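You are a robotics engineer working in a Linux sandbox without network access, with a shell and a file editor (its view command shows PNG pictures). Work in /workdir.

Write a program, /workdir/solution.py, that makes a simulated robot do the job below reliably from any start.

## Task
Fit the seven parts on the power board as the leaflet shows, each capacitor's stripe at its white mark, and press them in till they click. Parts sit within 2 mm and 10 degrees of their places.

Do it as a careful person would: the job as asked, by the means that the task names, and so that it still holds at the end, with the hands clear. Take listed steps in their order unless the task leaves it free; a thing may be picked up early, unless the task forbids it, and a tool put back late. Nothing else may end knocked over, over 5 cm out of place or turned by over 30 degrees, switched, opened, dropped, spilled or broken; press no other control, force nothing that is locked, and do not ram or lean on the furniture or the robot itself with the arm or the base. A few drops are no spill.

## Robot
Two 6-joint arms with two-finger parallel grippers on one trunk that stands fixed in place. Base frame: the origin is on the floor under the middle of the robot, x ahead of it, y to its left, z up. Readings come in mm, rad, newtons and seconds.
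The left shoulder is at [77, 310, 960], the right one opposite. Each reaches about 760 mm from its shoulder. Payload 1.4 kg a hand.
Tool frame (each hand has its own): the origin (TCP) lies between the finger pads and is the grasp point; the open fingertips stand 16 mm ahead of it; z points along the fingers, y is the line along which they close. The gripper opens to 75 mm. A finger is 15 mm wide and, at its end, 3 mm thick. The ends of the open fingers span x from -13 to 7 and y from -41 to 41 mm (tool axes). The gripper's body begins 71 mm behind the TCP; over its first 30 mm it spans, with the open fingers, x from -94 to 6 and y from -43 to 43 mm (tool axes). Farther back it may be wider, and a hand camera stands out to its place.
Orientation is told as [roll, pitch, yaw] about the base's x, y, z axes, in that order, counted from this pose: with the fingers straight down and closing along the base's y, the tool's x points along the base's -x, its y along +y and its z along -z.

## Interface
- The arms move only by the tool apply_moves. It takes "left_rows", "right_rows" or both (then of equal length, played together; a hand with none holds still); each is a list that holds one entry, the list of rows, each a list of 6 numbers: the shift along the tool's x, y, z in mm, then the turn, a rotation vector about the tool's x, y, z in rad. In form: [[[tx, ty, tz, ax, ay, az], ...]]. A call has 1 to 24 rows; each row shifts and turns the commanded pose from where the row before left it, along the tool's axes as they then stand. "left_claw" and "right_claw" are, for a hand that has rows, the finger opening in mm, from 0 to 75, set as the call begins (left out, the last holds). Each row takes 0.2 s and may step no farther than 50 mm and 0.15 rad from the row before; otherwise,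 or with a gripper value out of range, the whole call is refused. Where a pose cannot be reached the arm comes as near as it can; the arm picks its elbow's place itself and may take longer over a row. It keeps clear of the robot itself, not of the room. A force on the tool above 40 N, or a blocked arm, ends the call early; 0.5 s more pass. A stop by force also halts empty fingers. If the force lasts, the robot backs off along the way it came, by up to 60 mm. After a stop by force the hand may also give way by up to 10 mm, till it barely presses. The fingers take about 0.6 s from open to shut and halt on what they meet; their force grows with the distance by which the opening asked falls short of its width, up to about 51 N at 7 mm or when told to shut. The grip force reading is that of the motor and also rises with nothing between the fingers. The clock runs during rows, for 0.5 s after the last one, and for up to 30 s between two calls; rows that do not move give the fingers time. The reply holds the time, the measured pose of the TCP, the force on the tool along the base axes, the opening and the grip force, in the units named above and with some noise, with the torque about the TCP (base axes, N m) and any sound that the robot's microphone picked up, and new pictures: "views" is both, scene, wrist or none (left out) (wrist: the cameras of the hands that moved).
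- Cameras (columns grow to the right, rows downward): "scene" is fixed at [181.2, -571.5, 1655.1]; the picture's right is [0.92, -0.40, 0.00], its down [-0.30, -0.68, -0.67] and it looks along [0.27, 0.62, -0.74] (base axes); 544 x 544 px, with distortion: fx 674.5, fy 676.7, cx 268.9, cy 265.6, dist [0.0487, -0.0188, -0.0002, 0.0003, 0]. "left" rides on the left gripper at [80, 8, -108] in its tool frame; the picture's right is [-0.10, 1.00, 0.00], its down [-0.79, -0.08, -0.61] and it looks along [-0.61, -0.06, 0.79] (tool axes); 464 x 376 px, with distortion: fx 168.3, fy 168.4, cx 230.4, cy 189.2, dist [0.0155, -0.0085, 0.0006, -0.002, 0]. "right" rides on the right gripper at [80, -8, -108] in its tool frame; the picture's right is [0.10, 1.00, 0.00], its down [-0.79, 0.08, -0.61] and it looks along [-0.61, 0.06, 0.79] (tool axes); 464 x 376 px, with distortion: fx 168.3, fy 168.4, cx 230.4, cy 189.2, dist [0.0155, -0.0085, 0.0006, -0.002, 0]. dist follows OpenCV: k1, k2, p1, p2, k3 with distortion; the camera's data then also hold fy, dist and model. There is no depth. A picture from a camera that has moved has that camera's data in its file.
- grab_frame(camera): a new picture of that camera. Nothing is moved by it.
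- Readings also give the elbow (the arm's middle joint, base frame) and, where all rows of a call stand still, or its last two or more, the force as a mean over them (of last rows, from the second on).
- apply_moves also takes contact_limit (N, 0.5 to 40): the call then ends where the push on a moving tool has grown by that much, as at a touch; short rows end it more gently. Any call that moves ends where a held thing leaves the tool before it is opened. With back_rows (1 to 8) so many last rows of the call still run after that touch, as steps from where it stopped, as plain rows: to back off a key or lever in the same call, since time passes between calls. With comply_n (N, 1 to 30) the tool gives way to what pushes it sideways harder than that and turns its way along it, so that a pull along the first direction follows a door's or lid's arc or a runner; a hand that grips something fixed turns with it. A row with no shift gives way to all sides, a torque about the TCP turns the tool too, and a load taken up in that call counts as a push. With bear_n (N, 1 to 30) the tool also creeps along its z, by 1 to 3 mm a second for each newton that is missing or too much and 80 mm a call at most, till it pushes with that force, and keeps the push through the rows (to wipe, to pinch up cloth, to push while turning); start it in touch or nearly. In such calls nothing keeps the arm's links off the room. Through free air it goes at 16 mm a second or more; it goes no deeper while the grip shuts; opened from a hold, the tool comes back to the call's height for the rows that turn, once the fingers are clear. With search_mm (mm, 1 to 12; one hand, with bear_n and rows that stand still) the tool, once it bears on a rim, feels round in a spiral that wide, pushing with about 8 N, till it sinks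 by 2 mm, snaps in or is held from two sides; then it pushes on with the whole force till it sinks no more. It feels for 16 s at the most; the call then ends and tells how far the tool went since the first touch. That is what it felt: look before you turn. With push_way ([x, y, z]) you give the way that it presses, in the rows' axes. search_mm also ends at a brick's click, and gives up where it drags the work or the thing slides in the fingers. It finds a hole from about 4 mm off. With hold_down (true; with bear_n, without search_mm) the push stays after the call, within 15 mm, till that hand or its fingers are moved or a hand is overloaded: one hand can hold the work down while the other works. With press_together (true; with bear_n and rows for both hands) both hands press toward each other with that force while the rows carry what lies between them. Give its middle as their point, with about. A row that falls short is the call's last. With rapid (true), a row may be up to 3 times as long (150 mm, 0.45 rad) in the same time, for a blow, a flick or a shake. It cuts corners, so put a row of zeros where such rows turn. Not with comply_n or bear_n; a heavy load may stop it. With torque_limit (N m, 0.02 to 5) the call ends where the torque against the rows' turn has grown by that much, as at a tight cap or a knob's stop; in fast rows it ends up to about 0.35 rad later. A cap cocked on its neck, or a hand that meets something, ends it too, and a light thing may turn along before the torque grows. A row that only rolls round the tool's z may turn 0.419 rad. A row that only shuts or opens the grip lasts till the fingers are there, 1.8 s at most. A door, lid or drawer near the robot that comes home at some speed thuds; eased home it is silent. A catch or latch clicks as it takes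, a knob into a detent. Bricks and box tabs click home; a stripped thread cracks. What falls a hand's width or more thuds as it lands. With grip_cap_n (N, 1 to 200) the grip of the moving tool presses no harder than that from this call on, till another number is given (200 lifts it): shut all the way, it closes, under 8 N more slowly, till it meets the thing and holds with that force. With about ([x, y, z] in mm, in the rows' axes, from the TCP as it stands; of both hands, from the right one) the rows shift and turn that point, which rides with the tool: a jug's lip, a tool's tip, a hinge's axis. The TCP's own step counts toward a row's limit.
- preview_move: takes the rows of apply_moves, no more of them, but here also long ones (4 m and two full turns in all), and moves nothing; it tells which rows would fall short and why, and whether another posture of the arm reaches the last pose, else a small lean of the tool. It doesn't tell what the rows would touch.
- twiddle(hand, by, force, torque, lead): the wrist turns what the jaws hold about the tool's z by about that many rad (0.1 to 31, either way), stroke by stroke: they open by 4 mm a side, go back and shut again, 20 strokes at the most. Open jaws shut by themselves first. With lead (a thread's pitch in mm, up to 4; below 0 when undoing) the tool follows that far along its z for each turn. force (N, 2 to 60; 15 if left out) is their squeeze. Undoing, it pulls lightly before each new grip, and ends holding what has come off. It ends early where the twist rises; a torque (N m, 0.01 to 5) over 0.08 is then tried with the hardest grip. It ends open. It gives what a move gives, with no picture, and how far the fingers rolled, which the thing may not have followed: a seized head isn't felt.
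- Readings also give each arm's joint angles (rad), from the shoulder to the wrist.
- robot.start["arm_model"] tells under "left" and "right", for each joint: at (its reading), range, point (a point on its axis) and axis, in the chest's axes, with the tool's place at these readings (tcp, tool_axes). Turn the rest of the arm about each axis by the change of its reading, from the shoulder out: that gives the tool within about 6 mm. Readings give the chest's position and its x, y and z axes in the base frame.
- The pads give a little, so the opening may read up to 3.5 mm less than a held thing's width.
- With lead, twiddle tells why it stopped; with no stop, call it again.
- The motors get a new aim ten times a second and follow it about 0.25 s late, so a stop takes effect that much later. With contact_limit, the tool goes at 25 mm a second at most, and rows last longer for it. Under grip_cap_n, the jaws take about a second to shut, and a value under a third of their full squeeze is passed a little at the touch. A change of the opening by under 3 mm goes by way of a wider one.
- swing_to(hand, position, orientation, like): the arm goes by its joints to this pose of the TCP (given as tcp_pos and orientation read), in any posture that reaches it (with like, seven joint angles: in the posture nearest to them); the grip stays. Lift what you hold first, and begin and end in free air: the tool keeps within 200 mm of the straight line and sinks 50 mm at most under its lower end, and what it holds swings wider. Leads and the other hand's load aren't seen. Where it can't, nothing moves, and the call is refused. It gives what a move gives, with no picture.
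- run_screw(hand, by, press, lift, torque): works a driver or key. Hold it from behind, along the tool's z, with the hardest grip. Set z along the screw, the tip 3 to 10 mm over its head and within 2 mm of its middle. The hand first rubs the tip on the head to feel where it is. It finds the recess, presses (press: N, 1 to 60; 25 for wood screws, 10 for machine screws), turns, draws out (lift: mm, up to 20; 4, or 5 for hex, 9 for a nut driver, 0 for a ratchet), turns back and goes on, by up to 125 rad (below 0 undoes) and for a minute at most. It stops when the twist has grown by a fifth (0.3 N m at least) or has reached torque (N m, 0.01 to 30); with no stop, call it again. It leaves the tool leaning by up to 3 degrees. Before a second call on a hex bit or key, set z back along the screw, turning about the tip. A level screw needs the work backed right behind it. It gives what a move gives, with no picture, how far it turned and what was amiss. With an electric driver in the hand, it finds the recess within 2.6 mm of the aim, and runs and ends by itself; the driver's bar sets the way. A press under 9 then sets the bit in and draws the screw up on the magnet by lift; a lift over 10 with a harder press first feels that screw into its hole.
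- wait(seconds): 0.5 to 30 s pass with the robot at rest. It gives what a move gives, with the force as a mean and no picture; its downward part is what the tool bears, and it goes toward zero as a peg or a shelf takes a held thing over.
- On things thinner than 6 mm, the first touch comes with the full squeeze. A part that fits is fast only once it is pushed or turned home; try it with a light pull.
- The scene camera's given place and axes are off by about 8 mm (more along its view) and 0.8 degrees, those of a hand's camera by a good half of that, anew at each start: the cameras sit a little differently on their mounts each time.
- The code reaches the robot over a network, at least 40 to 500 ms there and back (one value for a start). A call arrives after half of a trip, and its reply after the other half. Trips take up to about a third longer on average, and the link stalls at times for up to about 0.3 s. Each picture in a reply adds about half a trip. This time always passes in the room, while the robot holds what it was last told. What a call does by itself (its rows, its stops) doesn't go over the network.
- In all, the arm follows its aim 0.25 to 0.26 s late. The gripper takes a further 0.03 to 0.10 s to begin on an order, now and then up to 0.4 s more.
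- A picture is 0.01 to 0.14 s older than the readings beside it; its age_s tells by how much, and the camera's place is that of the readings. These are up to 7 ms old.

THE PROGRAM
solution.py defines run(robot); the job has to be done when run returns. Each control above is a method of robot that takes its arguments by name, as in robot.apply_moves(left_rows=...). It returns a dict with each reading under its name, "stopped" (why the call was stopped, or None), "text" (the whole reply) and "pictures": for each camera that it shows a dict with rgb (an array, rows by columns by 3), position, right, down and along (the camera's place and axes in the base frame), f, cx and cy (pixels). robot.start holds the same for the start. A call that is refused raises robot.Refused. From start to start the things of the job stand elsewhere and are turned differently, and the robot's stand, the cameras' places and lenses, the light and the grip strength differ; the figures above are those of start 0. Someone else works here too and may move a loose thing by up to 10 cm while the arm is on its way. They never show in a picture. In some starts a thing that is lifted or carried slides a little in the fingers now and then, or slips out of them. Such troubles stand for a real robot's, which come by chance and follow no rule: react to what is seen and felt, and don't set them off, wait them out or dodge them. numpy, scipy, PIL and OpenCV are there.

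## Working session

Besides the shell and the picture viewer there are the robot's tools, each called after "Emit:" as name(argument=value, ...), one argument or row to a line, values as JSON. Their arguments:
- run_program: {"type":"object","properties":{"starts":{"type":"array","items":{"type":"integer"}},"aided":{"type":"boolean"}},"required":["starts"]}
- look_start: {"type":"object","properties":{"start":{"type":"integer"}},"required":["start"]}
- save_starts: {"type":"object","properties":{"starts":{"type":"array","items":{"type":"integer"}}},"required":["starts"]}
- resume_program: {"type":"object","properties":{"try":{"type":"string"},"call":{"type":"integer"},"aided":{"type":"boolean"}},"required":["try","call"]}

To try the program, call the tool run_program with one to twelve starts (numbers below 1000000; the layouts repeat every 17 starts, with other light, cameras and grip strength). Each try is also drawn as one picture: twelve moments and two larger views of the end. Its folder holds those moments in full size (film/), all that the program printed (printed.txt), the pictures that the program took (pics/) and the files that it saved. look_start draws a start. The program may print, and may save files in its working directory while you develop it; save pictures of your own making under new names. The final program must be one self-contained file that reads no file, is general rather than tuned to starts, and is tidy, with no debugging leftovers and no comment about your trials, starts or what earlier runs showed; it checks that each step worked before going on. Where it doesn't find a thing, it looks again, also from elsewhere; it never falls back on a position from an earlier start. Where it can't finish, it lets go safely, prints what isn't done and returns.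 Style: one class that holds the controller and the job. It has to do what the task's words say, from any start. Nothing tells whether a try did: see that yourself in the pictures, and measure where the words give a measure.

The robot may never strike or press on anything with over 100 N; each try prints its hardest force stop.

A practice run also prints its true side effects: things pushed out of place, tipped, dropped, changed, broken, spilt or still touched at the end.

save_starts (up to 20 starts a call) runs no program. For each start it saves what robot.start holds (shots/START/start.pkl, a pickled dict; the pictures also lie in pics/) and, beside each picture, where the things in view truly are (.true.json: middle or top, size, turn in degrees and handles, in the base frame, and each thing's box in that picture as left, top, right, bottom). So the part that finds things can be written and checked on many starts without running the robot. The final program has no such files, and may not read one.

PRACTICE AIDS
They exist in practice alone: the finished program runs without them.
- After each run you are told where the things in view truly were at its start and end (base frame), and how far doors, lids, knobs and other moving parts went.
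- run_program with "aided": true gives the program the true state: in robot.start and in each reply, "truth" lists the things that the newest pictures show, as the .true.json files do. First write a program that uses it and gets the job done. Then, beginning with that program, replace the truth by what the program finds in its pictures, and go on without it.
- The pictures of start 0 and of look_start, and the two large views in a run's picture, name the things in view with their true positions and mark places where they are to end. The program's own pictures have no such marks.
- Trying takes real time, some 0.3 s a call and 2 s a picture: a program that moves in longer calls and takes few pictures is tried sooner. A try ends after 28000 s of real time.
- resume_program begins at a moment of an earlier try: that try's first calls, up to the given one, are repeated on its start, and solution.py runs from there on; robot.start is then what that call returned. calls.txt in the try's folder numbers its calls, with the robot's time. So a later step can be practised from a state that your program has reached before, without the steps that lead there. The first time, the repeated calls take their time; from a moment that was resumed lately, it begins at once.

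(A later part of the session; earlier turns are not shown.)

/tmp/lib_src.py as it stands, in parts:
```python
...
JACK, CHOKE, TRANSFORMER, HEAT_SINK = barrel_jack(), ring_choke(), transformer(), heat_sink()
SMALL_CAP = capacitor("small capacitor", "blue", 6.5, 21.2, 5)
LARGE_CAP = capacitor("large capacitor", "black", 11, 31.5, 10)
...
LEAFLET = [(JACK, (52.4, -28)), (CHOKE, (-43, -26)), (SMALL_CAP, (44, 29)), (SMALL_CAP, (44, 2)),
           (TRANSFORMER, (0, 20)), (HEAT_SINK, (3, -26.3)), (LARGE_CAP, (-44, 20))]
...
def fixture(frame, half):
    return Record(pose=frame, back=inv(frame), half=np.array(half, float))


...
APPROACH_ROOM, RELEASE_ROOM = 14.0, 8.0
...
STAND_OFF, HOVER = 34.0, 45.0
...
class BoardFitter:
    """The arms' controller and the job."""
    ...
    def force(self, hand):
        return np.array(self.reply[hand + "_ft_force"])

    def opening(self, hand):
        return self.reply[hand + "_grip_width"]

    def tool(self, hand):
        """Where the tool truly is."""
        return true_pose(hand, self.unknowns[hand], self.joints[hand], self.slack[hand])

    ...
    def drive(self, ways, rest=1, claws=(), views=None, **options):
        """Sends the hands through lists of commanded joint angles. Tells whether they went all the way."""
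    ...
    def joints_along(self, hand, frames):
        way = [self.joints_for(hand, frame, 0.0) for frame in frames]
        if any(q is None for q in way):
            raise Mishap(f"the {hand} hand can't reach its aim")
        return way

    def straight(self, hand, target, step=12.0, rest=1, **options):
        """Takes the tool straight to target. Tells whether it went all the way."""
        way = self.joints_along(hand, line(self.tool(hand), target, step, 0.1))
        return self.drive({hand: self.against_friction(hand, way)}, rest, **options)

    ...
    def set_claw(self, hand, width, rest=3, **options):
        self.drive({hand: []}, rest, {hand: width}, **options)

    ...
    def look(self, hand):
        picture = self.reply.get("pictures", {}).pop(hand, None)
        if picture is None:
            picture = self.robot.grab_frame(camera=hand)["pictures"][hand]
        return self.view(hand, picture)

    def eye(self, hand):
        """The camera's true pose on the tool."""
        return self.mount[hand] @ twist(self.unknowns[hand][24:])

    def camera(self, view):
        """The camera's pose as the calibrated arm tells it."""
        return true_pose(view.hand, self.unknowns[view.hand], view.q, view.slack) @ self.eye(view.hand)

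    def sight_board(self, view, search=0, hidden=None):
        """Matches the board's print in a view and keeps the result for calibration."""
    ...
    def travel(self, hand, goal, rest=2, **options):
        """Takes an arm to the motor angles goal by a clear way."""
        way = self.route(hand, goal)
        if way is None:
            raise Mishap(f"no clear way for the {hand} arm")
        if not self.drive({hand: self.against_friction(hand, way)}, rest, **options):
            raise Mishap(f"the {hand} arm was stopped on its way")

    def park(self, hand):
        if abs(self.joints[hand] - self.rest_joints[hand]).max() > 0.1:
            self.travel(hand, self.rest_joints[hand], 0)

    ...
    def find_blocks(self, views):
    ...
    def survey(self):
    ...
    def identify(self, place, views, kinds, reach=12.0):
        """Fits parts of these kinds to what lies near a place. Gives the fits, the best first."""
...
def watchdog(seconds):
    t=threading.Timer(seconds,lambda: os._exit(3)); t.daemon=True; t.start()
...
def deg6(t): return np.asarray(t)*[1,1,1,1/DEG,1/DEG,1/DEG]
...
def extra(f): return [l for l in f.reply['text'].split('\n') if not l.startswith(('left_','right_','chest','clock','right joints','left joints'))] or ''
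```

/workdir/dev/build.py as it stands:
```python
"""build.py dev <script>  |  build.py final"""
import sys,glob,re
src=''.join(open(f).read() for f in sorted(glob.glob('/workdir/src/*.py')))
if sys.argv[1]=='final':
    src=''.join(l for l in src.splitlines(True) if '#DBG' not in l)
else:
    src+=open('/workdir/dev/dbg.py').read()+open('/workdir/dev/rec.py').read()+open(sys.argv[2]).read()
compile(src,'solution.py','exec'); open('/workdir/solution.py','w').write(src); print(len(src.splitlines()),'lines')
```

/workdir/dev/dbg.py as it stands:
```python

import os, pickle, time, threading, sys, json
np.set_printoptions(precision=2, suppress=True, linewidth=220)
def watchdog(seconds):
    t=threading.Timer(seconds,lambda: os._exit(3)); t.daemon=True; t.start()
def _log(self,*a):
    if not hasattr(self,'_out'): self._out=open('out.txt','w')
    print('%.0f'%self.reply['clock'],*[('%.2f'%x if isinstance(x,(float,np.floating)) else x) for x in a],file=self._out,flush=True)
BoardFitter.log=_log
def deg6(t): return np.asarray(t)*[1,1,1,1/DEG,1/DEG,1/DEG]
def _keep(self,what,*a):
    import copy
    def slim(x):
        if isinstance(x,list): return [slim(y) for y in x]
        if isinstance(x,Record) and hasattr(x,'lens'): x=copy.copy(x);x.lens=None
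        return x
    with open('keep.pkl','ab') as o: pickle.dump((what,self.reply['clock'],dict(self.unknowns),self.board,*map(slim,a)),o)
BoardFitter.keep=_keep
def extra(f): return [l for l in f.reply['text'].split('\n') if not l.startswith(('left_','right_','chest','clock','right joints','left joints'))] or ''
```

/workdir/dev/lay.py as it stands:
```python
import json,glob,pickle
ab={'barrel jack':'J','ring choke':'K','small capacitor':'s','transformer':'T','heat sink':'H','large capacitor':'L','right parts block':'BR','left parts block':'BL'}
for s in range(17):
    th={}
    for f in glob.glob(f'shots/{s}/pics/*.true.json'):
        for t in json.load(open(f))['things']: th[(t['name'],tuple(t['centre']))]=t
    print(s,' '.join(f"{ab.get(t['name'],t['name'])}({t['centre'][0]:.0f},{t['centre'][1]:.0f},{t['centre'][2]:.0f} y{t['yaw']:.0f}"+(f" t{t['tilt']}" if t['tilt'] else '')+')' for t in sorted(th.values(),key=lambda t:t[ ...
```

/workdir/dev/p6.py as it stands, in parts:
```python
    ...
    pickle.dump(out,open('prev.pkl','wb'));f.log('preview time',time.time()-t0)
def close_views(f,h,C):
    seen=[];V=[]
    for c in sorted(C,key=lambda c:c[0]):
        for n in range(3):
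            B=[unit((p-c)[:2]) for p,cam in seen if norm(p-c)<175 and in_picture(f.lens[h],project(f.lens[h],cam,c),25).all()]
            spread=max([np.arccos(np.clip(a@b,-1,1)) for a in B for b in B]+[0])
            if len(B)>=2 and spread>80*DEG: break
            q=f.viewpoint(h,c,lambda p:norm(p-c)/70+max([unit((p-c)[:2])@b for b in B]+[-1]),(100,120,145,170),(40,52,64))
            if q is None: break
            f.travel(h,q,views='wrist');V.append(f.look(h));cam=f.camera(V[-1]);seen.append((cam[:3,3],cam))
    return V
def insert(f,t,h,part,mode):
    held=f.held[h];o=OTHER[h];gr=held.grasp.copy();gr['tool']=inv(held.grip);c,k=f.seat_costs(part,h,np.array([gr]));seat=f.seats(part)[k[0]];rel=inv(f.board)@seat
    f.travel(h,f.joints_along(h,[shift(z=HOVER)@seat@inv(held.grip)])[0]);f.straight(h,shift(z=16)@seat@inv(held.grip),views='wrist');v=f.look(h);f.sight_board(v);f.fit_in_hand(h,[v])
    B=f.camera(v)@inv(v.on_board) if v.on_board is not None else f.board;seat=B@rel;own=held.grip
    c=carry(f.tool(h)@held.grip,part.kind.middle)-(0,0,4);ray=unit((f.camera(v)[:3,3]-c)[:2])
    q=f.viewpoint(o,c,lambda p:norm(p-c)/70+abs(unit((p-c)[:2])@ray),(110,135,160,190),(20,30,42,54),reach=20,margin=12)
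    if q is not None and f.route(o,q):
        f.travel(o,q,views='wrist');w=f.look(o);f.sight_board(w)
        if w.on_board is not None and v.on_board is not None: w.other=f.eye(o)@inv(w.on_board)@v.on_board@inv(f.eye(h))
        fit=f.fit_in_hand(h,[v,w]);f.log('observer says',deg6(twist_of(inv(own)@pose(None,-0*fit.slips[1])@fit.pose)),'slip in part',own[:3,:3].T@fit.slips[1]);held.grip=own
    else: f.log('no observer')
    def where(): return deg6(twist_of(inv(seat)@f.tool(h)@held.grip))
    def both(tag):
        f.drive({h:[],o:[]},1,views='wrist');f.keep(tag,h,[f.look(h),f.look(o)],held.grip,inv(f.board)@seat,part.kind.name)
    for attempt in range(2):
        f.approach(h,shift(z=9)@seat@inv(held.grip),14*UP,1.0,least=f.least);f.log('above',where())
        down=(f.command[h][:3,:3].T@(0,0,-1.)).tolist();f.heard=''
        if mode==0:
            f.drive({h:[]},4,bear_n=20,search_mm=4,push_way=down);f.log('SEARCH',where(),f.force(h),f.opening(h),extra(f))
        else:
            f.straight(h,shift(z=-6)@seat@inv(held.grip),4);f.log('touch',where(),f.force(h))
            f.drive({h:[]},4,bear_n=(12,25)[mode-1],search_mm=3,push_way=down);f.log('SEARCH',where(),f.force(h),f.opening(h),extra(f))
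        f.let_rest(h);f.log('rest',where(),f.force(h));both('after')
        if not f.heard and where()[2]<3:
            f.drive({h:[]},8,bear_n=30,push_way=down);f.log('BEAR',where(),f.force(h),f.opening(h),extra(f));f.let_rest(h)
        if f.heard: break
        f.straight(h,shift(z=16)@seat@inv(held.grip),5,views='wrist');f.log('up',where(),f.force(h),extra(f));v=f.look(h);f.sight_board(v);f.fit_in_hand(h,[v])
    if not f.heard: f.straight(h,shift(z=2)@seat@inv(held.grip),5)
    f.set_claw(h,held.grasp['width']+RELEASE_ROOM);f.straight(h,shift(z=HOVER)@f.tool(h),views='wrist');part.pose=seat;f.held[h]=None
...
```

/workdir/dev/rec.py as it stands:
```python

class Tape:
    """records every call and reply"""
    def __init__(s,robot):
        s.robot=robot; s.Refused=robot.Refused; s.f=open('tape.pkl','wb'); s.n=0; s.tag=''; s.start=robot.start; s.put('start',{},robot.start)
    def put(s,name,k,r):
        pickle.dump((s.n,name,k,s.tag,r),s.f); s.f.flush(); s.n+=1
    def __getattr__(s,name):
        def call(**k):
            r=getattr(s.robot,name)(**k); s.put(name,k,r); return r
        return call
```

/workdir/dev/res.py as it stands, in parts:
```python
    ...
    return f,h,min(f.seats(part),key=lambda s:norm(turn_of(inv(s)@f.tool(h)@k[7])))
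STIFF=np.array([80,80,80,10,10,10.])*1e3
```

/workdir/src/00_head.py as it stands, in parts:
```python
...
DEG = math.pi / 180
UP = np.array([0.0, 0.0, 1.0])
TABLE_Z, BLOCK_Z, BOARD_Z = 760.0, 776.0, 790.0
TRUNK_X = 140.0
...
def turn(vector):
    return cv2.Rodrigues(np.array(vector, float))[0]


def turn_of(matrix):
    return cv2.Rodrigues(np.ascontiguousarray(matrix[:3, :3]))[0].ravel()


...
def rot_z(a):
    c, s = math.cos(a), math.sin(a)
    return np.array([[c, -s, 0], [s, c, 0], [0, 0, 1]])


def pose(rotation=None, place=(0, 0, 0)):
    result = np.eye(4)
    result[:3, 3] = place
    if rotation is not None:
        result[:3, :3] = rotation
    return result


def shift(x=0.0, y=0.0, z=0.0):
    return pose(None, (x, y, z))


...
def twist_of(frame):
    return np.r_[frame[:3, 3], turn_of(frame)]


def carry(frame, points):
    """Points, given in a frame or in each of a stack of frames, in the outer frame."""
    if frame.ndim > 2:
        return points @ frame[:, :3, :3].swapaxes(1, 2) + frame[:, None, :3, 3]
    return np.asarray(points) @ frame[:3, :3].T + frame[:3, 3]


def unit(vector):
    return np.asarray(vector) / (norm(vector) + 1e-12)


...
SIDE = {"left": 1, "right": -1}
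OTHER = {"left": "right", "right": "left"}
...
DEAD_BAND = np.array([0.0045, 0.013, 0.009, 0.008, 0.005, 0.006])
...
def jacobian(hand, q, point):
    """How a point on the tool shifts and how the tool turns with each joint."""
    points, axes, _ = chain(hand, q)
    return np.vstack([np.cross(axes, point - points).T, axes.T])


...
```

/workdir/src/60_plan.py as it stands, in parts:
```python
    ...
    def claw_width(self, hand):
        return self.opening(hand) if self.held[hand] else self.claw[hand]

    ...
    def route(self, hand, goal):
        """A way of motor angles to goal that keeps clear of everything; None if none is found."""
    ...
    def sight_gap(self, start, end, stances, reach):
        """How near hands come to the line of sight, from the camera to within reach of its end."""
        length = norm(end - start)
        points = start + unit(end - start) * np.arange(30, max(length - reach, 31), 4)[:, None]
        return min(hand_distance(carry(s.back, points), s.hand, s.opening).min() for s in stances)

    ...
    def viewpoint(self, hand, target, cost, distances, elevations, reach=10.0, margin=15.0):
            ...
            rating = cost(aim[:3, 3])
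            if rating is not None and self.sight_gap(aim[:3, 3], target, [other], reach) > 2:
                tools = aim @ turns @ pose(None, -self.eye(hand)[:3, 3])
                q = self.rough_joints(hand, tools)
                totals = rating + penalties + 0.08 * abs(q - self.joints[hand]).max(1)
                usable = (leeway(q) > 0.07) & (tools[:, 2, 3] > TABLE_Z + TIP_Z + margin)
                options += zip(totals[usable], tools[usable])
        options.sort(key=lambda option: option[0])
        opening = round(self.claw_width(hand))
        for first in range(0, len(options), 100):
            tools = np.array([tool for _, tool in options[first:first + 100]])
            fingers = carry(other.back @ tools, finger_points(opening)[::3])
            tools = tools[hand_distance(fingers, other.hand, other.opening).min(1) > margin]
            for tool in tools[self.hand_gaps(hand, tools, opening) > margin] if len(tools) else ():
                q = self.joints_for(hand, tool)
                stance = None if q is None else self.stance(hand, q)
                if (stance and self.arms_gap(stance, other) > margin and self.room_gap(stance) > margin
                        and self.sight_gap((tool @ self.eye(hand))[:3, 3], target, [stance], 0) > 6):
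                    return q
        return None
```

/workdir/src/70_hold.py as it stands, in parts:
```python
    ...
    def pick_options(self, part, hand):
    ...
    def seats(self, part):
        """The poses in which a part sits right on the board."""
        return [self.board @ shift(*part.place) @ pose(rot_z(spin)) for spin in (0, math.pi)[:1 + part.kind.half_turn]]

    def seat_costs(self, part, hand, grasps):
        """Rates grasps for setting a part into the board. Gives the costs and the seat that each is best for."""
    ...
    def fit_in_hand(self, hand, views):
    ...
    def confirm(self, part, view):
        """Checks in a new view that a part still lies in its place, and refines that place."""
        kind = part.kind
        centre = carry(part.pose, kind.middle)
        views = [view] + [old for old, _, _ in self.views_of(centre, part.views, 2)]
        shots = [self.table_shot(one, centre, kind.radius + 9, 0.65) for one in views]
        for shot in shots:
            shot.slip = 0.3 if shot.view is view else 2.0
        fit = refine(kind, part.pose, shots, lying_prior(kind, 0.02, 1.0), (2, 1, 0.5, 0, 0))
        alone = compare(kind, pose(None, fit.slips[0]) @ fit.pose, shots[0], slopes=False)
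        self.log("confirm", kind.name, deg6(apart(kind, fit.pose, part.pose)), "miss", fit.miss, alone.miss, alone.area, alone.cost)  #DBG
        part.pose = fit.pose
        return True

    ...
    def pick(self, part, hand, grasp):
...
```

```bash
cd /workdir; cat dev/fake.py; cat dev/lib.py; python3 dev/lay.py | head -130 | cut -c1-200
```

```text
import sys,os,pickle,json,glob; sys.path.insert(0,'/workdir')
import solution as S, numpy as np
from scipy.spatial.transform import Rotation as Rot
class Fake:
    class Refused(Exception): pass
    def __init__(s,st):
        s.start=pickle.load(open(f'/workdir/shots/{st%17}/start.pkl','rb'));s.n=0;s.rows=0;s.pics=0
        s.start['truth']=[t for f in glob.glob(f'/workdir/shots/{st%17}/pics/*.true.json') for t in json.load(open(f))['things']]
        s.T={h:S.pose(Rot.from_euler('xyz',s.start[h+'_orientation']).as_matrix()@S.DOWN,s.start[h+'_tcp_pos']) for h in S.SIDE}
    def rep(s):
        r=dict(s.start);r['pictures']=dict(r['pictures']);s.n+=1;r['clock']=s.n*.7+s.rows*.2;r['stopped']=None
        for h,g in S.SIDE.items():
            r[h+'_tcp_pos']=s.T[h][:3,3].tolist();r[h+'_orientation']=Rot.from_matrix(s.T[h][:3,:3]@S.DOWN).as_euler('xyz').tolist()
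            q=S.inverse(h,s.T[h],-.2); assert q is not None
            r[h+'_joint angles']=[-g*q[0],q[1],0,q[2],q[3],np.pi/2+g*q[4],g*q[5]]
        return r
    def apply_moves(s,**k):
        s.pics+='views' in k
        for h in S.SIDE:
            s.rows+=len(k.get(h+'_rows',[[]])[0])
            for w in k.get(h+'_rows',[[]])[0]:
                m=3 if k.get("rapid") else 1; assert np.linalg.norm(w[:3])<=50*m and np.linalg.norm(w[3:])<=.15*m
                s.T[h]=s.T[h]@S.twist(w)
        return s.rep()
    def swing_to(s,**k): return s.rep()
    def grab_frame(s,**k): return s.rep()
    def wait(s,**k): return s.rep()
    def preview_move(s,**k): return s.rep()
BOARD={2:(533,-54),8:(426,-7),4:(421,4),16:(450,0)};LEAF={8:(582,0,-6),4:(517,99,16)}
for st in map(int,sys.argv[1:]):
    def sb(self,v,*a,**k):
        self.board=S.pose(S.rot_z(-90*S.DEG),(*BOARD.get(st%17,(450,0)),S.BOARD_Z));v.on_board=np.linalg.inv(self.board)@self.camera(v);self.sightings.append(S.Record(hand=v.hand));return True
    def fl(self,v):
        x,y,a=LEAF.get(st%17,(700,0,0));self.fixtures["leaflet"]=S.fixture(S.pose(S.rot_z(a*S.DEG),(x,y,760))@S.shift(-10)@S.pose(S.rot_y(23*S.DEG))@S.shift(80,0,150),(80,214,155))
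    def ident(self,place,views,kinds,reach=0):
        x=min(json.load(open('/workdir/dev/truth.json'))[str(st%17)],key=lambda x:np.linalg.norm(x['centre']-place));k=kinds[0]
        return [S.Record(kind=k,cost=0,pose=S.pose(S.rot_z(x['yaw']*S.DEG),(*x['centre'][:2],776)))]
    def fb(self,v): pass
    S.BoardFitter.identify=ident;S.BoardFitter.find_blocks=fb;S.BoardFitter.close_on=lambda *a:True
    if not hasattr(S,'_r'):
        S._r=S.refine
        def rf(kind,frame,*a):
            r=S._r(kind,frame,*a);r.pose=frame;return r
        S.refine=rf
    S.BoardFitter.sight_board=sb;S.BoardFitter.find_leaflet=fl
    os.makedirs(f'/tmp/f/start{st}',exist_ok=True);os.chdir(f'/tmp/f/start{st}');f=Fake(st);S.run(f);print(st,f.n,'calls',f.rows,'rows',f.pics,'pics',[l[:70] for l in open('out.txt') if '!!!' in l])
import sys,glob,os
sys.path.insert(0,'/workdir/dev')
_src=''.join(open(f).read() for f in sorted(glob.glob('/workdir/src/*.py')))+open('/workdir/dev/dbg.py').read()
open('/tmp/lib_src.py','w').write(_src)
exec(compile(_src,'/tmp/lib_src.py','exec'))
from mont import mont
def offline(start,quiet=True):
    f=BoardFitter(Record(start=start))
    f.log=(lambda *a:None) if quiet else print
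    return f
def tape(path):
    f=open(path if path.endswith('.pkl') else path+'/tape.pkl','rb');out=[]
    while True:
        try: out.append(pickle.load(f))
        except EOFError: return out
def show(kind,frame,shot,size=200,both=True):
    r=compare(kind,frame,shot,slopes=False);back=inv(OPPONENT).T
    to=lambda a:(255*np.clip(a@back,0,1)[...,::-1]**.8).astype(np.uint8)
    d,u=getattr(r,'drawn',(shot.image,shot.usable));d=to(d);d[~u]=d[~u]//2+np.uint8([0,0,90])
    a=cv2.resize(to(shot.image),(size,size),interpolation=cv2.INTER_CUBIC)
    g=((np.arange(size)+.5)/size*len(shot.rays)-.5-shot.half)/shot.f
    dep,lab=cast(kind.solids,np.dstack(np.meshgrid(g,g)).astype(np.float32),inv(frame)@shot.camera)
    l=np.where(lab<0,-1,lab//FACES*4+np.where(lab%FACES>=14,3,np.minimum(lab%FACES,2)))
    for i,s in enumerate(kind.solids):
        if s.axis is not None: l[l==i*4+2]=i*4+1
    e=(l!=np.roll(l,1,0))|(l!=np.roll(l,1,1));e[::2,::2]=e[1::2,1::2]=False;b=a.copy();b[e]=(0,255,0)
    return [b,cv2.resize(d,(size,size),interpolation=cv2.INTER_CUBIC)] if both else [b]
KIND={k.name:k for k,_ in LEAFLET}
def as_truth(fit):
    """centre, tilt of a fit in the truth's terms"""
    k=fit.kind;c=carry(fit.pose,(0,0,(k.height-5)/2));return c,np.degrees(np.arccos(np.clip(fit.pose[2,2],-1,1)))
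class Replay:
    """plays a tape back to the program, whatever it asks"""
    class Refused(Exception): pass
    def __init__(s,path): s.T=tape(path);s.start=s.T[0][4];s.n=0
    def __getattr__(s,name):
        def call(**k):
            s.n+=1;assert s.T[s.n][1]==name,(s.n,name,s.T[s.n][1]);return s.T[s.n][4]
        return call
RUNS={0:'010_start102',1:'010_start103',2:'011_start121',3:'010_start105',4:'010_start106',5:'010_start107',6:'010_start108',7:'010_start109',8:'010_start110',9:'011_start128',10:'010_start112',11:'010_start113',12:'011_start114',13:'011_start115',14:'011_start116',15:'011_start117',16:'011_start118'}
def rows_of(f,h,k,start):
    F=[start]
    for w in k.get(h+'_rows',[[]])[0]: F.append(F[-1]@twist(np.array(w)))
    return F
def dataset(run):
    """fitter with the run's final calibration, and all its views (with tag, n, truth)"""
    run='/workdir/runs/'+RUNS.get(run,run);T=tape(run);f=offline(T[0][4]);V=[];f.T=T;f.paths={}
    for n,name,k,tag,r in T:
        if n:
            F={h:rows_of(f,h,k,f.command[h]) for h in SIDE if h+'_rows' in k};f.paths[n]=F
            f.absorb(r,() if r.get('stopped') else {h:[q for q in (inverse(h,x) for x in F[h][1:]) if q is not None] for h in F})
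            for h in F: f.command[h]=f.stopped_at(h,F[h]) if r.get('stopped') else F[h][-1]
        for h,p in r.get('pictures',{}).items():
            if h in SIDE: v=f.view(h,p);v.tag=tag;v.n=n;v.truth=r.get('truth');V.append(v)
    c=pickle.load(open(run+'/cal.pkl','rb'));f.unknowns,f.board=c[:2]
    if len(c)>2: f.sightings,f.truth=c[2:4]
    return f,V
def overlay(v,cam,polys,scale=2,col=(0,0,255)):
    im=cv2.resize(v.rgb[...,::-1],None,fx=scale,fy=scale,interpolation=cv2.INTER_CUBIC)
    for P in polys:
        P=np.array(P,float);pts=np.vstack([np.linspace(a,b,40) for a,b in zip(P,np.roll(P,-1,0))])
        for x,y in project(v.lens,cam,pts):
            if x>-900: cv2.circle(im,(int((x+.5)*scale),int((y+.5)*scale)),1,col,-1)
    return im
def ds(L):
    start,V,u,b,s,truth,tr=pickle.load(open(f'/tmp/ds{L}.pkl','rb'));f=offline(start);f.unknowns,f.board,f.sightings,f.truth,f.tr=u,b,s,truth,tr
    for v in V:
        v.lens=f.lens[v.hand];v.white=f.white[v.hand]=white_of(v.rgb,f.white[v.hand])
    return f,V
0 J(505,-135,779 y-86) H(528,220,768 y-111 t108) L(452,-138,790 y-176) BL(446,256,768 y-70) BR(432,-140,768 y-86) K(361,237,782 y45 t95) s(361,-101,773 y-94 t180) s(402,-142,785 y4) T(446,256,786 y-70
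1 J(504,-186,779 y-68) H(517,168,788 y-78) L(454,-205,790 y-158) BL(459,156,768 y-78) BR(436,-213,768 y-68) K(425,163,782 y-66 t95) s(366,-240,785 y-68) s(391,-148,767 y-1 t90) T(459,156,786 y-78)
2 J(510,-281,767 y-157 t90) H(633,166,783 y-173 t90) L(445,-239,790 y-162) BL(554,210,768 y-110) BR(426,-245,768 y-72) K(523,292,766 y35 t95) s(355,-268,785 y-72) s(398,-254,785 y18) T(554,210,786 y-1
3 J(548,-123,779 y-70) H(436,271,788 y-79) L(498,-141,790 y-160) BL(377,259,768 y-79) BR(479,-148,768 y-70) K(289,302,766 y76 t95) s(409,-174,785 y-70) s(451,-158,785 y20) T(377,259,786 y-79)
4 J(606,-194,784 y-172) H(389,191,788 y-115) L(560,-201,790 y-162) BL(335,216,768 y-115) BR(541,-208,768 y-72) K(280,240,782 y-24 t95) s(470,-231,785 y-72) s(513,-217,785 y18) T(335,216,786 y-115)
5 J(475,-124,783 y107 t35) H(310,208,768 y85 t108) L(423,-136,790 y-177) BL(448,240,768 y-69) BR(404,-137,768 y-87) K(517,281,782 y-50 t95) s(332,-116,783 y80 t90) s(368,-147,783 y39 t90) T(448,240,78
6 J(525,-209,779 y-95) H(563,241,768 y-13 t108) L(494,-151,778 y-91 t180) BL(440,290,768 y-107) BR(452,-202,768 y-95) K(387,306,786 y-107) s(320,-187,766 y-81 t90) s(422,-199,785 y-5) T(440,290,786 y-
7 J(467,-93,768 y10 t180) H(373,231,788 y-100) L(440,-138,790 y-170) BL(314,241,768 y-100) BR(420,-142,768 y-80) K(264,241,782 y153 t95) s(346,-154,785 y-80) s(391,-159,782 y-125 t90) T(314,241,786 y-
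8 J(465,-184,779 y-67) H(501,143,783 y-117 t90) L(416,-204,790 y-157) BL(441,153,768 y-90) BR(398,-211,768 y-67) K(386,153,786 y-90) s(341,-245,782 y113 t90) s(370,-223,785 y23) T(441,153,786 y-90)
9 J(496,-263,783 y-138 t90) H(569,230,788 y-75) L(446,-219,790 y154) BL(511,214,768 y-75) BR(428,-210,768 y-116) K(458,200,786 y-75) s(360,-177,785 y-116) s(401,-197,785 y-26) T(511,214,786 y-75)
10 J(451,-185,779 y-65) H(421,254,783 y-177 t90) L(454,-258,771 y97 t90) BL(394,241,768 y-60) BR(385,-216,768 y-65) K(347,213,786 y-60) s(317,-248,785 y-65) s(358,-229,785 y25) T(394,240,786 y-61)
11 J(642,-187,783 y24 t90) H(480,289,788 y-63) L(590,-179,790 y176) BL(427,262,768 y-63) K(354,227,782 y-171 t95) s(496,-172,785 y-94) s(541,-175,785 y-4) T(427,262,786 y-63)
12 J(424,-266,779 y-62) H(387,94,783 y75 t90) L(370,-294,787 y-45 t90) BL(322,92,768 y-82) BR(359,-300,768 y-62) K(270,83,782 y-11 t95) s(278,-334,782 y-9 t90) s(317,-314,783 y-73 t90) T(322,92,786 y-
13 J(651,-208,779 y-118) H(501,376,769 y-113 t90) L(570,-215,779 y68 t122) BL(397,293,768 y-75) K(344,281,782 y24 t95) s(520,-138,785 y-118) s(560,-160,785 y-28) T(397,293,786 y-75)
14 J(605,-231,779 y-110) H(368,157,768 y76 t108) L(557,-224,787 y-1 t90) BL(324,237,768 y-106) BR(536,-207,768 y-110) K(248,264,782 y-1 t95) s(454,-161,782 y-48 t90) s(541,-152,766 y-60 t90) T(324,237
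15 J(614,-239,768 y-159 t180) H(486,361,783 y9 t90) L(548,-209,790 y-159) BL(421,291,768 y-58) K(375,261,786 y-58) s(460,-243,785 y-69) s(523,-225,782 y-154 t90) T(421,291,786 y-58)
16 J(494,-244,779 y-76) H(621,211,788 y-84) L(443,-256,790 y-166) BL(562,205,768 y-84) BR(423,-261,768 y-76) K(507,200,786 y-84) s(351,-279,785 y-76) s(394,-268,785 y14) T(562,205,786 y-84)
```

```bash
cd /workdir; sed -i 's/TABLE_Z, BLOCK_Z, BOARD_Z = 760.0, 776.0, 790.0/TABLE_Z, BLOCK_Z, BOARD_Z = 760.0, 776.0, 791.0/' src/00_head.py
sed -i 's/shots = \[self.table_shot(one, centre, kind.radius + 9, 0.65) for one in views\]/shots = [self.table_shot(one, centre, kind.radius + 9, 0.65, part) for one in views]/' src/70_hold.py
python3 - <<'E'
s=open('/workdir/dev/p6.py').read()
cv=s[s.index('def close_views'):s.index('def insert')]
open('/workdir/dev/p8.py','w').write(cv+'''
STIFF=np.array([80,80,80,10,10,10.])*1e3
def held_lead(f,h,way):
    out,last,sign=[],f.joints[h],np.zeros(6)
    for q in way:
        sign=np.clip(sign+(q-last)/0.001,-1,1);out.append(q+DEAD_BAND*sign);last=q
    return out
def cycle(f,h,seat,aim,var,g):
    held=f.held[h];kind=held.part.kind;pin=kind.tips[norm(kind.tips[:,:2]-kind.tips.mean(0)[:2],axis=1).argmax()]*(1,1,0)
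    axis=unit(np.cross(UP,pin-kind.tips.mean(0)*(1,1,0)))
    def Q(x,y,z,yaw=0,tilt=0):
        T=pose(None,pin-4*UP)@pose(turn(axis*tilt*DEG))@pose(None,4*UP-pin)
        return f.joints_along(h,[seat@pose(rot_z((yaw+aim[2])*DEG),(x+aim[0],y+aim[1],z))@T@inv(held.grip)])[0]
    J=jacobian(h,Q(0,0,0),carry(seat,(0,0,-4)))[:3]
    N,R,lam,Y,tilt=((0,0,0,0,0),(1.5,2.5,.3,4,0),(3,2.5,.4,4,0),(3,0,0,5,0),(3,2.5,0,4,0),(0,2,0,4,0),(2.5,2.5,.4,0,6))[var]
    rows=[((0,0,z,0,tilt),(0,0,0)) for z in (10,9,7,5)+((3,) if var!=5 else ())]
    n=(0,14,14,8,16,15,11)[var];th=g.uniform(0,6.28)
    for k in range(n):
        t=(k+1)/(n+1);e=np.array([np.cos(th+k*6.283/(6 if var!=4 else 9)),np.sin(th+k*6.283/(6 if var!=4 else 9))])*np.sin(np.pi*t)**.7
        z,F=3,N
        if var==5: z=5.5-5*t
        if var==4 and k%4 in (2,3): z,F=5.5,0
        rows.append(((*(R*e),z,Y*np.sin(k*6.283/4.6+.7),tilt),(*(lam*N*e),-F)))
    if var==6: rows+=[((0,0,3,y,tl),(0,0,-3)) for y,tl in ((0,3),(4,0),(0,0),(-4,0),(-2,0))]
    rows+=[((0,0,0,0,0),(0,0,-F)) for F in (3.5,5)]
    way=held_lead(f,h,[Q(*p) for p,F in rows]);f.heard=''
    return f.drive({h:[q+J.T@(seat[:3,:3]@F)/STIFF for q,(p,F) in zip(way,rows)]},0)
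def trials(f,h,part,st):
    held=f.held[h];gr=held.grasp.copy();gr['tool']=inv(held.grip);c,k=f.seat_costs(part,h,np.array([gr]));seat=f.seats(part)[k[0]];rel=inv(f.board)@seat;g=np.random.default_rng(st)
    f.travel(h,f.joints_along(h,[shift(z=HOVER)@seat@inv(held.grip)])[0])
    def where(): return deg6(twist_of(inv(seat)@f.tool(h)@held.grip))
    def relook():
        f.straight(h,shift(z=16)@seat@inv(held.grip),views='wrist');heard=f.heard;v=f.look(h);f.sight_board(v);f.fit_in_hand(h,[v])
        B=f.camera(v)@inv(v.on_board) if v.on_board is not None else f.board
        f.log('relook',heard,'seat moved',deg6(twist_of(inv(seat)@B@rel)),'open',f.opening(h));return B@rel
    seat=relook();t0=f.reply['clock'];n=st;fails=0
    f.log('tool',np.degrees(np.arccos(-f.tool(h)[2,2])),f.joints[h])
    for _ in range(90):
        var=n%7;n+=1;s=(n//7%2)*1.0+max(0,fails-7)*.1;s=min(s,2.);aim=g.normal(0,1,3)*(s,s,2*s)
        ok=cycle(f,h,seat,aim,var,g);w=where();first=f.heard
        if not f.heard and w[2]<.3:
            q=f.joints[h];J=jacobian(h,q,carry(seat,(0,0,0)))[:3]
            f.drive({h:[q+J.T@(0,0,-F)/STIFF for F in (8,11,14)]},0);f.log('  harder',where(),f.force(h),f.heard)
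        f.log('CYCLE',var,int('snap' in first),int('snap' in f.heard),aim,w,seat[:3,:3].T@f.force(h),f.heard,'' if ok else extra(f))
        fails+=1
        if f.heard:
            fails=0
            if f.reply['clock']-t0>360: break
            f.heard='';seat=relook()
        elif fails%8==0: seat=relook()
        if f.reply['clock']-t0>420: break
    f.heard='';q=f.joints[h];J=jacobian(h,q,carry(seat,(0,0,0)))[:3];f.drive({h:[q+J.T@(0,0,-1)/STIFF]},1);f.log('relaxed',where(),f.force(h),f.heard)
    f.set_claw(h,held.grasp['width']+RELEASE_ROOM);f.log('opened',where(),f.force(h),f.heard);f.held[h]=None
    f.straight(h,shift(z=HOVER)@f.tool(h),views='wrist');f.log('lifted',f.heard);part.pose=seat
def run(robot):
    watchdog(1900)
    st=int(os.getcwd().split('start')[-1]);t=Tape(robot);f=BoardFitter(t);truth={}
    want={8:JACK,10:JACK,6:CHOKE,15:CHOKE,4:SMALL_CAP,11:SMALL_CAP,0:TRANSFORMER,7:TRANSFORMER,1:HEAT_SINK,3:HEAT_SINK,5:LARGE_CAP,9:LARGE_CAP}[st%17]
    for x in json.load(open('/workdir/dev/truth.json'))[str(st%17)]:
        if x['name'] in [k.name for k,_ in LEAFLET]: truth[(x['name'],tuple(x['centre']))]=x
    views=f.survey();f.find_blocks(views);del f.fixtures['unseen parts']
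    for k,(n,c) in enumerate(truth): f.fixtures[k]=fixture(shift(*c),(25,25,24))
    todo=list(LEAFLET);h='left' if want in (CHOKE,TRANSFORMER,HEAT_SINK) else 'right';s=SIDE[h]
    f.park(OTHER[h]);V=close_views(f,h,[np.array(c) for n,c in truth if c[1]*s>0]);views+=V
    for k,((n,c),x) in enumerate(truth.items()):
        if c[1]*s<0: continue
        step=[z for z in todo if z[0].name==n][0];todo.remove(step);F=f.identify(np.array(c,float),V,[step[0]],14)
        if x['tilt']==0: F=[g for g in F if g.pose[2,2]>.9]
        if x['tilt']==0 and step[0] in (TRANSFORMER,HEAT_SINK,JACK): f.log('yaws',x['yaw'],[turn_of(g.pose)[2]/DEG for g in F])
        if not F: f.log('!!! none',n);continue
        f.log(n,carry(F[0].pose,(0,0,(step[0].height-5)/2))-c,x['tilt'],x['yaw'],turn_of(F[0].pose)/DEG,[int(g.cost) for g in F])
        f.parts.append(Record(kind=step[0],place=step[1],pose=F[0].pose,views=V,up=x['tilt']==0));del f.fixtures[k]
    f.find_blocks(views[-14:])
    best=(np.inf,)
    for part in [p for p in f.parts if p.up and p.kind is want]:
        for h in SIDE:
            G,c=f.pick_options(part,h)
            if len(G):
                c=c+f.seat_costs(part,h,G)[0]
                if c.min()<best[0]: best=(c.min(),h,G[c.argmin()],part)
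    f.log('=====',want.name,best[:2])
    if best[0]==np.inf: return
    _,h,G,part=best;f.log('grasp',G['tool'][:3].T,G['area'])
    try:
        f.park(OTHER[h]);f.pick(part,h,G);trials(f,h,part,st)
    except Mishap as e: f.log('!!!',e)
    f.log('cpu',time.process_time())
''')
E
python3 dev/build.py dev dev/p8.py && time OMP_NUM_THREADS=1 timeout 500 python3 dev/fake.py 1708 1706 1704 1700 1701 1705; grep -h "=====" /tmp/f/start170?/out.txt; tail -5 /tmp/f/start1708/out.txt
```

```text
1902 lines
1708 186 calls 2114 rows 34 pics []
1706 183 calls 2070 rows 33 pics []
97 ===== ring choke (np.float64(1.3907166735393555), 'left')
108 ===== barrel jack (np.float64(2.3292059073750075), 'right')
549 CYCLE 5 0 0 [2.65 0.65 1.18] [  7.11  -4.93 -15.89  -1.98  -0.89   0.58] [ 0.   0.2 -0.1]  
550 relaxed [ 12.71 -23.78 -53.35  -6.52  -1.52   0.51] [ 0.2  0.  -0.1] 
551 opened [ 12.71 -23.78 -53.35  -6.52  -1.52   0.51] [ 0.2  0.  -0.1] 
553 lifted 
553 cpu 16.93Traceback (most recent call last):
  File "/workdir/dev/fake.py", line 46, in <module>
    os.makedirs(f'/tmp/f/start{st}',exist_ok=True);os.chdir(f'/tmp/f/start{st}');f=Fake(st);S.run(f);print(st,f.n,'calls',f.rows,'rows',f.pics,'pics',[l[:70] for l in open('out.txt') if '!!!' in l])
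                                                                                            ~~~~~^^^
  File "/workdir/solution.py", line 1879, in run
    f.park(OTHER[h]);V=close_views(f,h,[np.array(c) for n,c in truth if c[1]*s>0]);views+=V
                       ~~~~~~~~~~~^^^^^^^^^^^^^^^^^^^^^^^^^^^^^^^^^^^^^^^^^^^^^^^^
  File "/workdir/solution.py", line 1814, in close_views
    f.travel(h,q,views='wrist');V.append(f.look(h));cam=f.camera(V[-1]);seen.append((cam[:3,3],cam))
    ~~~~~~~~^^^^^^^^^^^^^^^^^^^
  File "/workdir/solution.py", line 1377, in travel
    raise Mishap(f"no clear way for the {hand} arm")
solution.Mishap: no clear way for the right arm

real	0m43.922s
user	0m41.780s
sys	0m1.053s
```

```bash
cd /workdir; python3 - <<'E'
p='/workdir/src/60_plan.py';s=open(p).read()
s=s.replace('''        opening = round(self.claw_width(hand))
        for first in range(0, len(options), 100):''','''        opening, shut_off = round(self.claw_width(hand)), []
        for first in range(0, len(options), 100):''')
s=s.replace('''                        and self.sight_gap((tool @ self.eye(hand))[:3, 3], target, [stance], 0) > 6):
                    return q
''','''                        and self.sight_gap((tool @ self.eye(hand))[:3, 3], target, [stance], 0) > 6
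                        and len(shut_off) < 4 and all(abs(q - old).max() > 0.3 for old in shut_off)):
                    if self.route(hand, q):
                        return q
                    shut_off.append(q)
''')
open(p,'w').write(s)
E
python3 dev/build.py dev dev/p8.py && (OMP_NUM_THREADS=1 timeout 500 python3 dev/fake.py 1704 1700 1701 1705 1710 &  OMP_NUM_THREADS=1 timeout 500 python3 dev/fake.py 1715 1711 1707 1703 1709; wait); grep -H "=====" /tmp/f/start17??/out.txt
```

```text
1905 lines
1704 36 calls 488 rows 25 pics ["123 !!! the right hand can't reach its aim\n"]
1700 192 calls 2074 rows 34 pics []
1701 185 calls 2028 rows 32 pics []
1705 189 calls 2070 rows 33 pics []
1710 183 calls 2092 rows 34 pics []
1715 186 calls 2135 rows 34 pics []
1711 186 calls 2113 rows 34 pics []
1707 186 calls 2010 rows 32 pics []
1703 183 calls 2100 rows 33 pics []
1709 36 calls 465 rows 25 pics ["118 !!! the right hand can't reach its aim\n"]
/tmp/f/start1700/out.txt:101 ===== transformer (np.float64(1.590364619738649), 'left')
/tmp/f/start1701/out.txt:88 ===== heat sink (np.float64(2.6704839007057872), 'left')
/tmp/f/start1703/out.txt:98 ===== heat sink (np.float64(2.4940964422404828), 'left')
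/tmp/f/start1704/out.txt:102 ===== small capacitor (np.float64(2.587703176741127), 'right')
/tmp/f/start1705/out.txt:99 ===== large capacitor (np.float64(2.4671644826208743), 'right')
/tmp/f/start1706/out.txt:97 ===== ring choke (np.float64(1.3907166735393555), 'left')
/tmp/f/start1707/out.txt:88 ===== transformer (np.float64(1.5962039014964924), 'left')
/tmp/f/start1708/out.txt:108 ===== barrel jack (np.float64(2.3292059073750075), 'right')
/tmp/f/start1709/out.txt:98 ===== large capacitor (np.float64(2.5442865092186766), 'right')
/tmp/f/start1710/out.txt:104 ===== barrel jack (np.float64(2.381072752555298), 'right')
/tmp/f/start1711/out.txt:104 ===== small capacitor (np.float64(2.7365111132536604), 'right')
/tmp/f/start1715/out.txt:106 ===== ring choke (np.float64(1.391973319395706), 'left')
```

```bash
cd /workdir; tail -12 /tmp/f/start1704/out.txt;  tail -8 /tmp/f/start1709/out.txt; grep -h "tool " /tmp/f/start17??/out.txt
```

```text
 [ 0.  -0.  -1. ]
 [ 0.  -2.5 19.5]] 61.76
105 confirm small capacitor [0. 0. 0. 0. 0. 0.] miss 0.14 0.30 508 797.49
107   approach right [-2.98 -0.82 -7.81 -0.21  0.77  0.  ] [ -0. -13.  -9.   8.  -0.  -0.] [  0.  25.  30. -55.   0.   0.] [ 0.5 -0.2  0.7]
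110   approach right [-0.19 -0.04 -0.45 -0.02  0.06  0.  ] [-0. -1. -0.  0. -0. -0.] [  0.  25.  30. -55.   0.   0.] [ 0.5 -0.2  0.7]
112   approach right [-0.04 -0.   -0.02 -0.    0.01  0.  ] [-0.  0. -0.  0. -0.  0.] [  0.  27.  26. -53.   0.   0.] [ 0.5 -0.2  0.7]
113 in hand small capacitor [  0.   0.   0.  -0.  -0. -40.] sd [1.03 0.34 1.41 0.64 2.09 5.41] miss 0.22 626 -161.85 []
123 in hand small capacitor [  0.   0.   0.  -0.  -0. -40.] sd [0.98 0.24 1.33 0.64 1.97 4.58] miss 0.17 638 -164.28 []
123 relook  seat moved [-0. -0. -0.  0.  0.  0.] open 75.10
123 tool 0.80 [ 0.53  0.85  1.26  1.04 -0.   -1.23]
123 !!! the right hand can't reach its aim
123 cpu 13.94
105   approach right [-0.19 -0.04 -0.39 -0.01  0.06  0.  ] [ 0. -1. -0.  0. -0. -0.] [-12.  31.  26. -60.   0.  12.] [-1.  -0.3 -0.3]
107   approach right [-0.04 -0.02 -0.02 -0.01  0.01  0.  ] [ 0.  0. -0.  0.  0. -0.] [-12.  33.  23. -59.   0.  12.] [-1.  -0.3 -0.3]
109 in hand large capacitor [ 0.    0.    0.   10.35  0.   38.64] sd [0.7  0.23 0.94 0.61 1.03 2.16] miss 0.35 1300 -700.24 []
118 in hand large capacitor [ 0.    0.    0.   10.35  0.   38.64] sd [0.66 0.22 0.88 0.58 0.95 1.76] miss 0.32 1302 -733.16 []
118 relook  seat moved [-0.  0.  0.  0.  0.  0.] open 75.30
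118 tool 15.33 [0.69 1.16 0.58 1.19 0.18 0.77]
118 !!! the right hand can't reach its aim
118 cpu 119.18
122 tool 14.37 [-0.64  0.99  0.95  0.99  0.15  0.62]
107 tool 14.30 [-0.71  0.8   1.29  0.84  0.17  0.69]
120 tool 0.38 [-0.76  1.06  0.85  1.23  0.   -0.82]
123 tool 0.80 [ 0.53  0.85  1.26  1.04 -0.   -1.23]
117 tool 15.51 [0.7  1.1  0.7  1.07 0.1  0.38]
118 tool 0.80 [-0.69  0.9   1.15  1.1  -0.   -0.88]
106 tool 14.34 [-0.64  0.99  0.95  0.99  0.15  0.61]
124 tool 0.79 [0.7  0.78 1.39 0.98 0.   0.88]
118 tool 15.33 [0.69 1.16 0.58 1.19 0.18 0.77]
120 tool 0.79 [0.68 0.87 1.22 1.06 0.   0.9 ]
124 tool 14.18 [0.55 0.89 1.16 0.84 0.04 0.14]
127 tool 0.82 [-0.69  0.9   1.15  1.1   0.   -0.88]
```

```bash
cd /workdir; python3 - <<'E'
p='/workdir/dev/p8.py';s=open(p).read()
s=s.replace("        ok=cycle(f,h,seat,aim,var,g);w=where();first=f.heard\n","        try: ok=cycle(f,h,seat,aim,var,g)\n        except Mishap: f.log('skip',var);continue\n        w=where();first=f.heard\n")
open(p,'w').write(s)
E
python3 dev/build.py dev dev/p8.py && OMP_NUM_THREADS=1 timeout 500 python3 dev/fake.py 1704 1700
```

```text
1907 lines
1704 186 calls 2112 rows 34 pics []
1700 192 calls 2074 rows 34 pics []
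```

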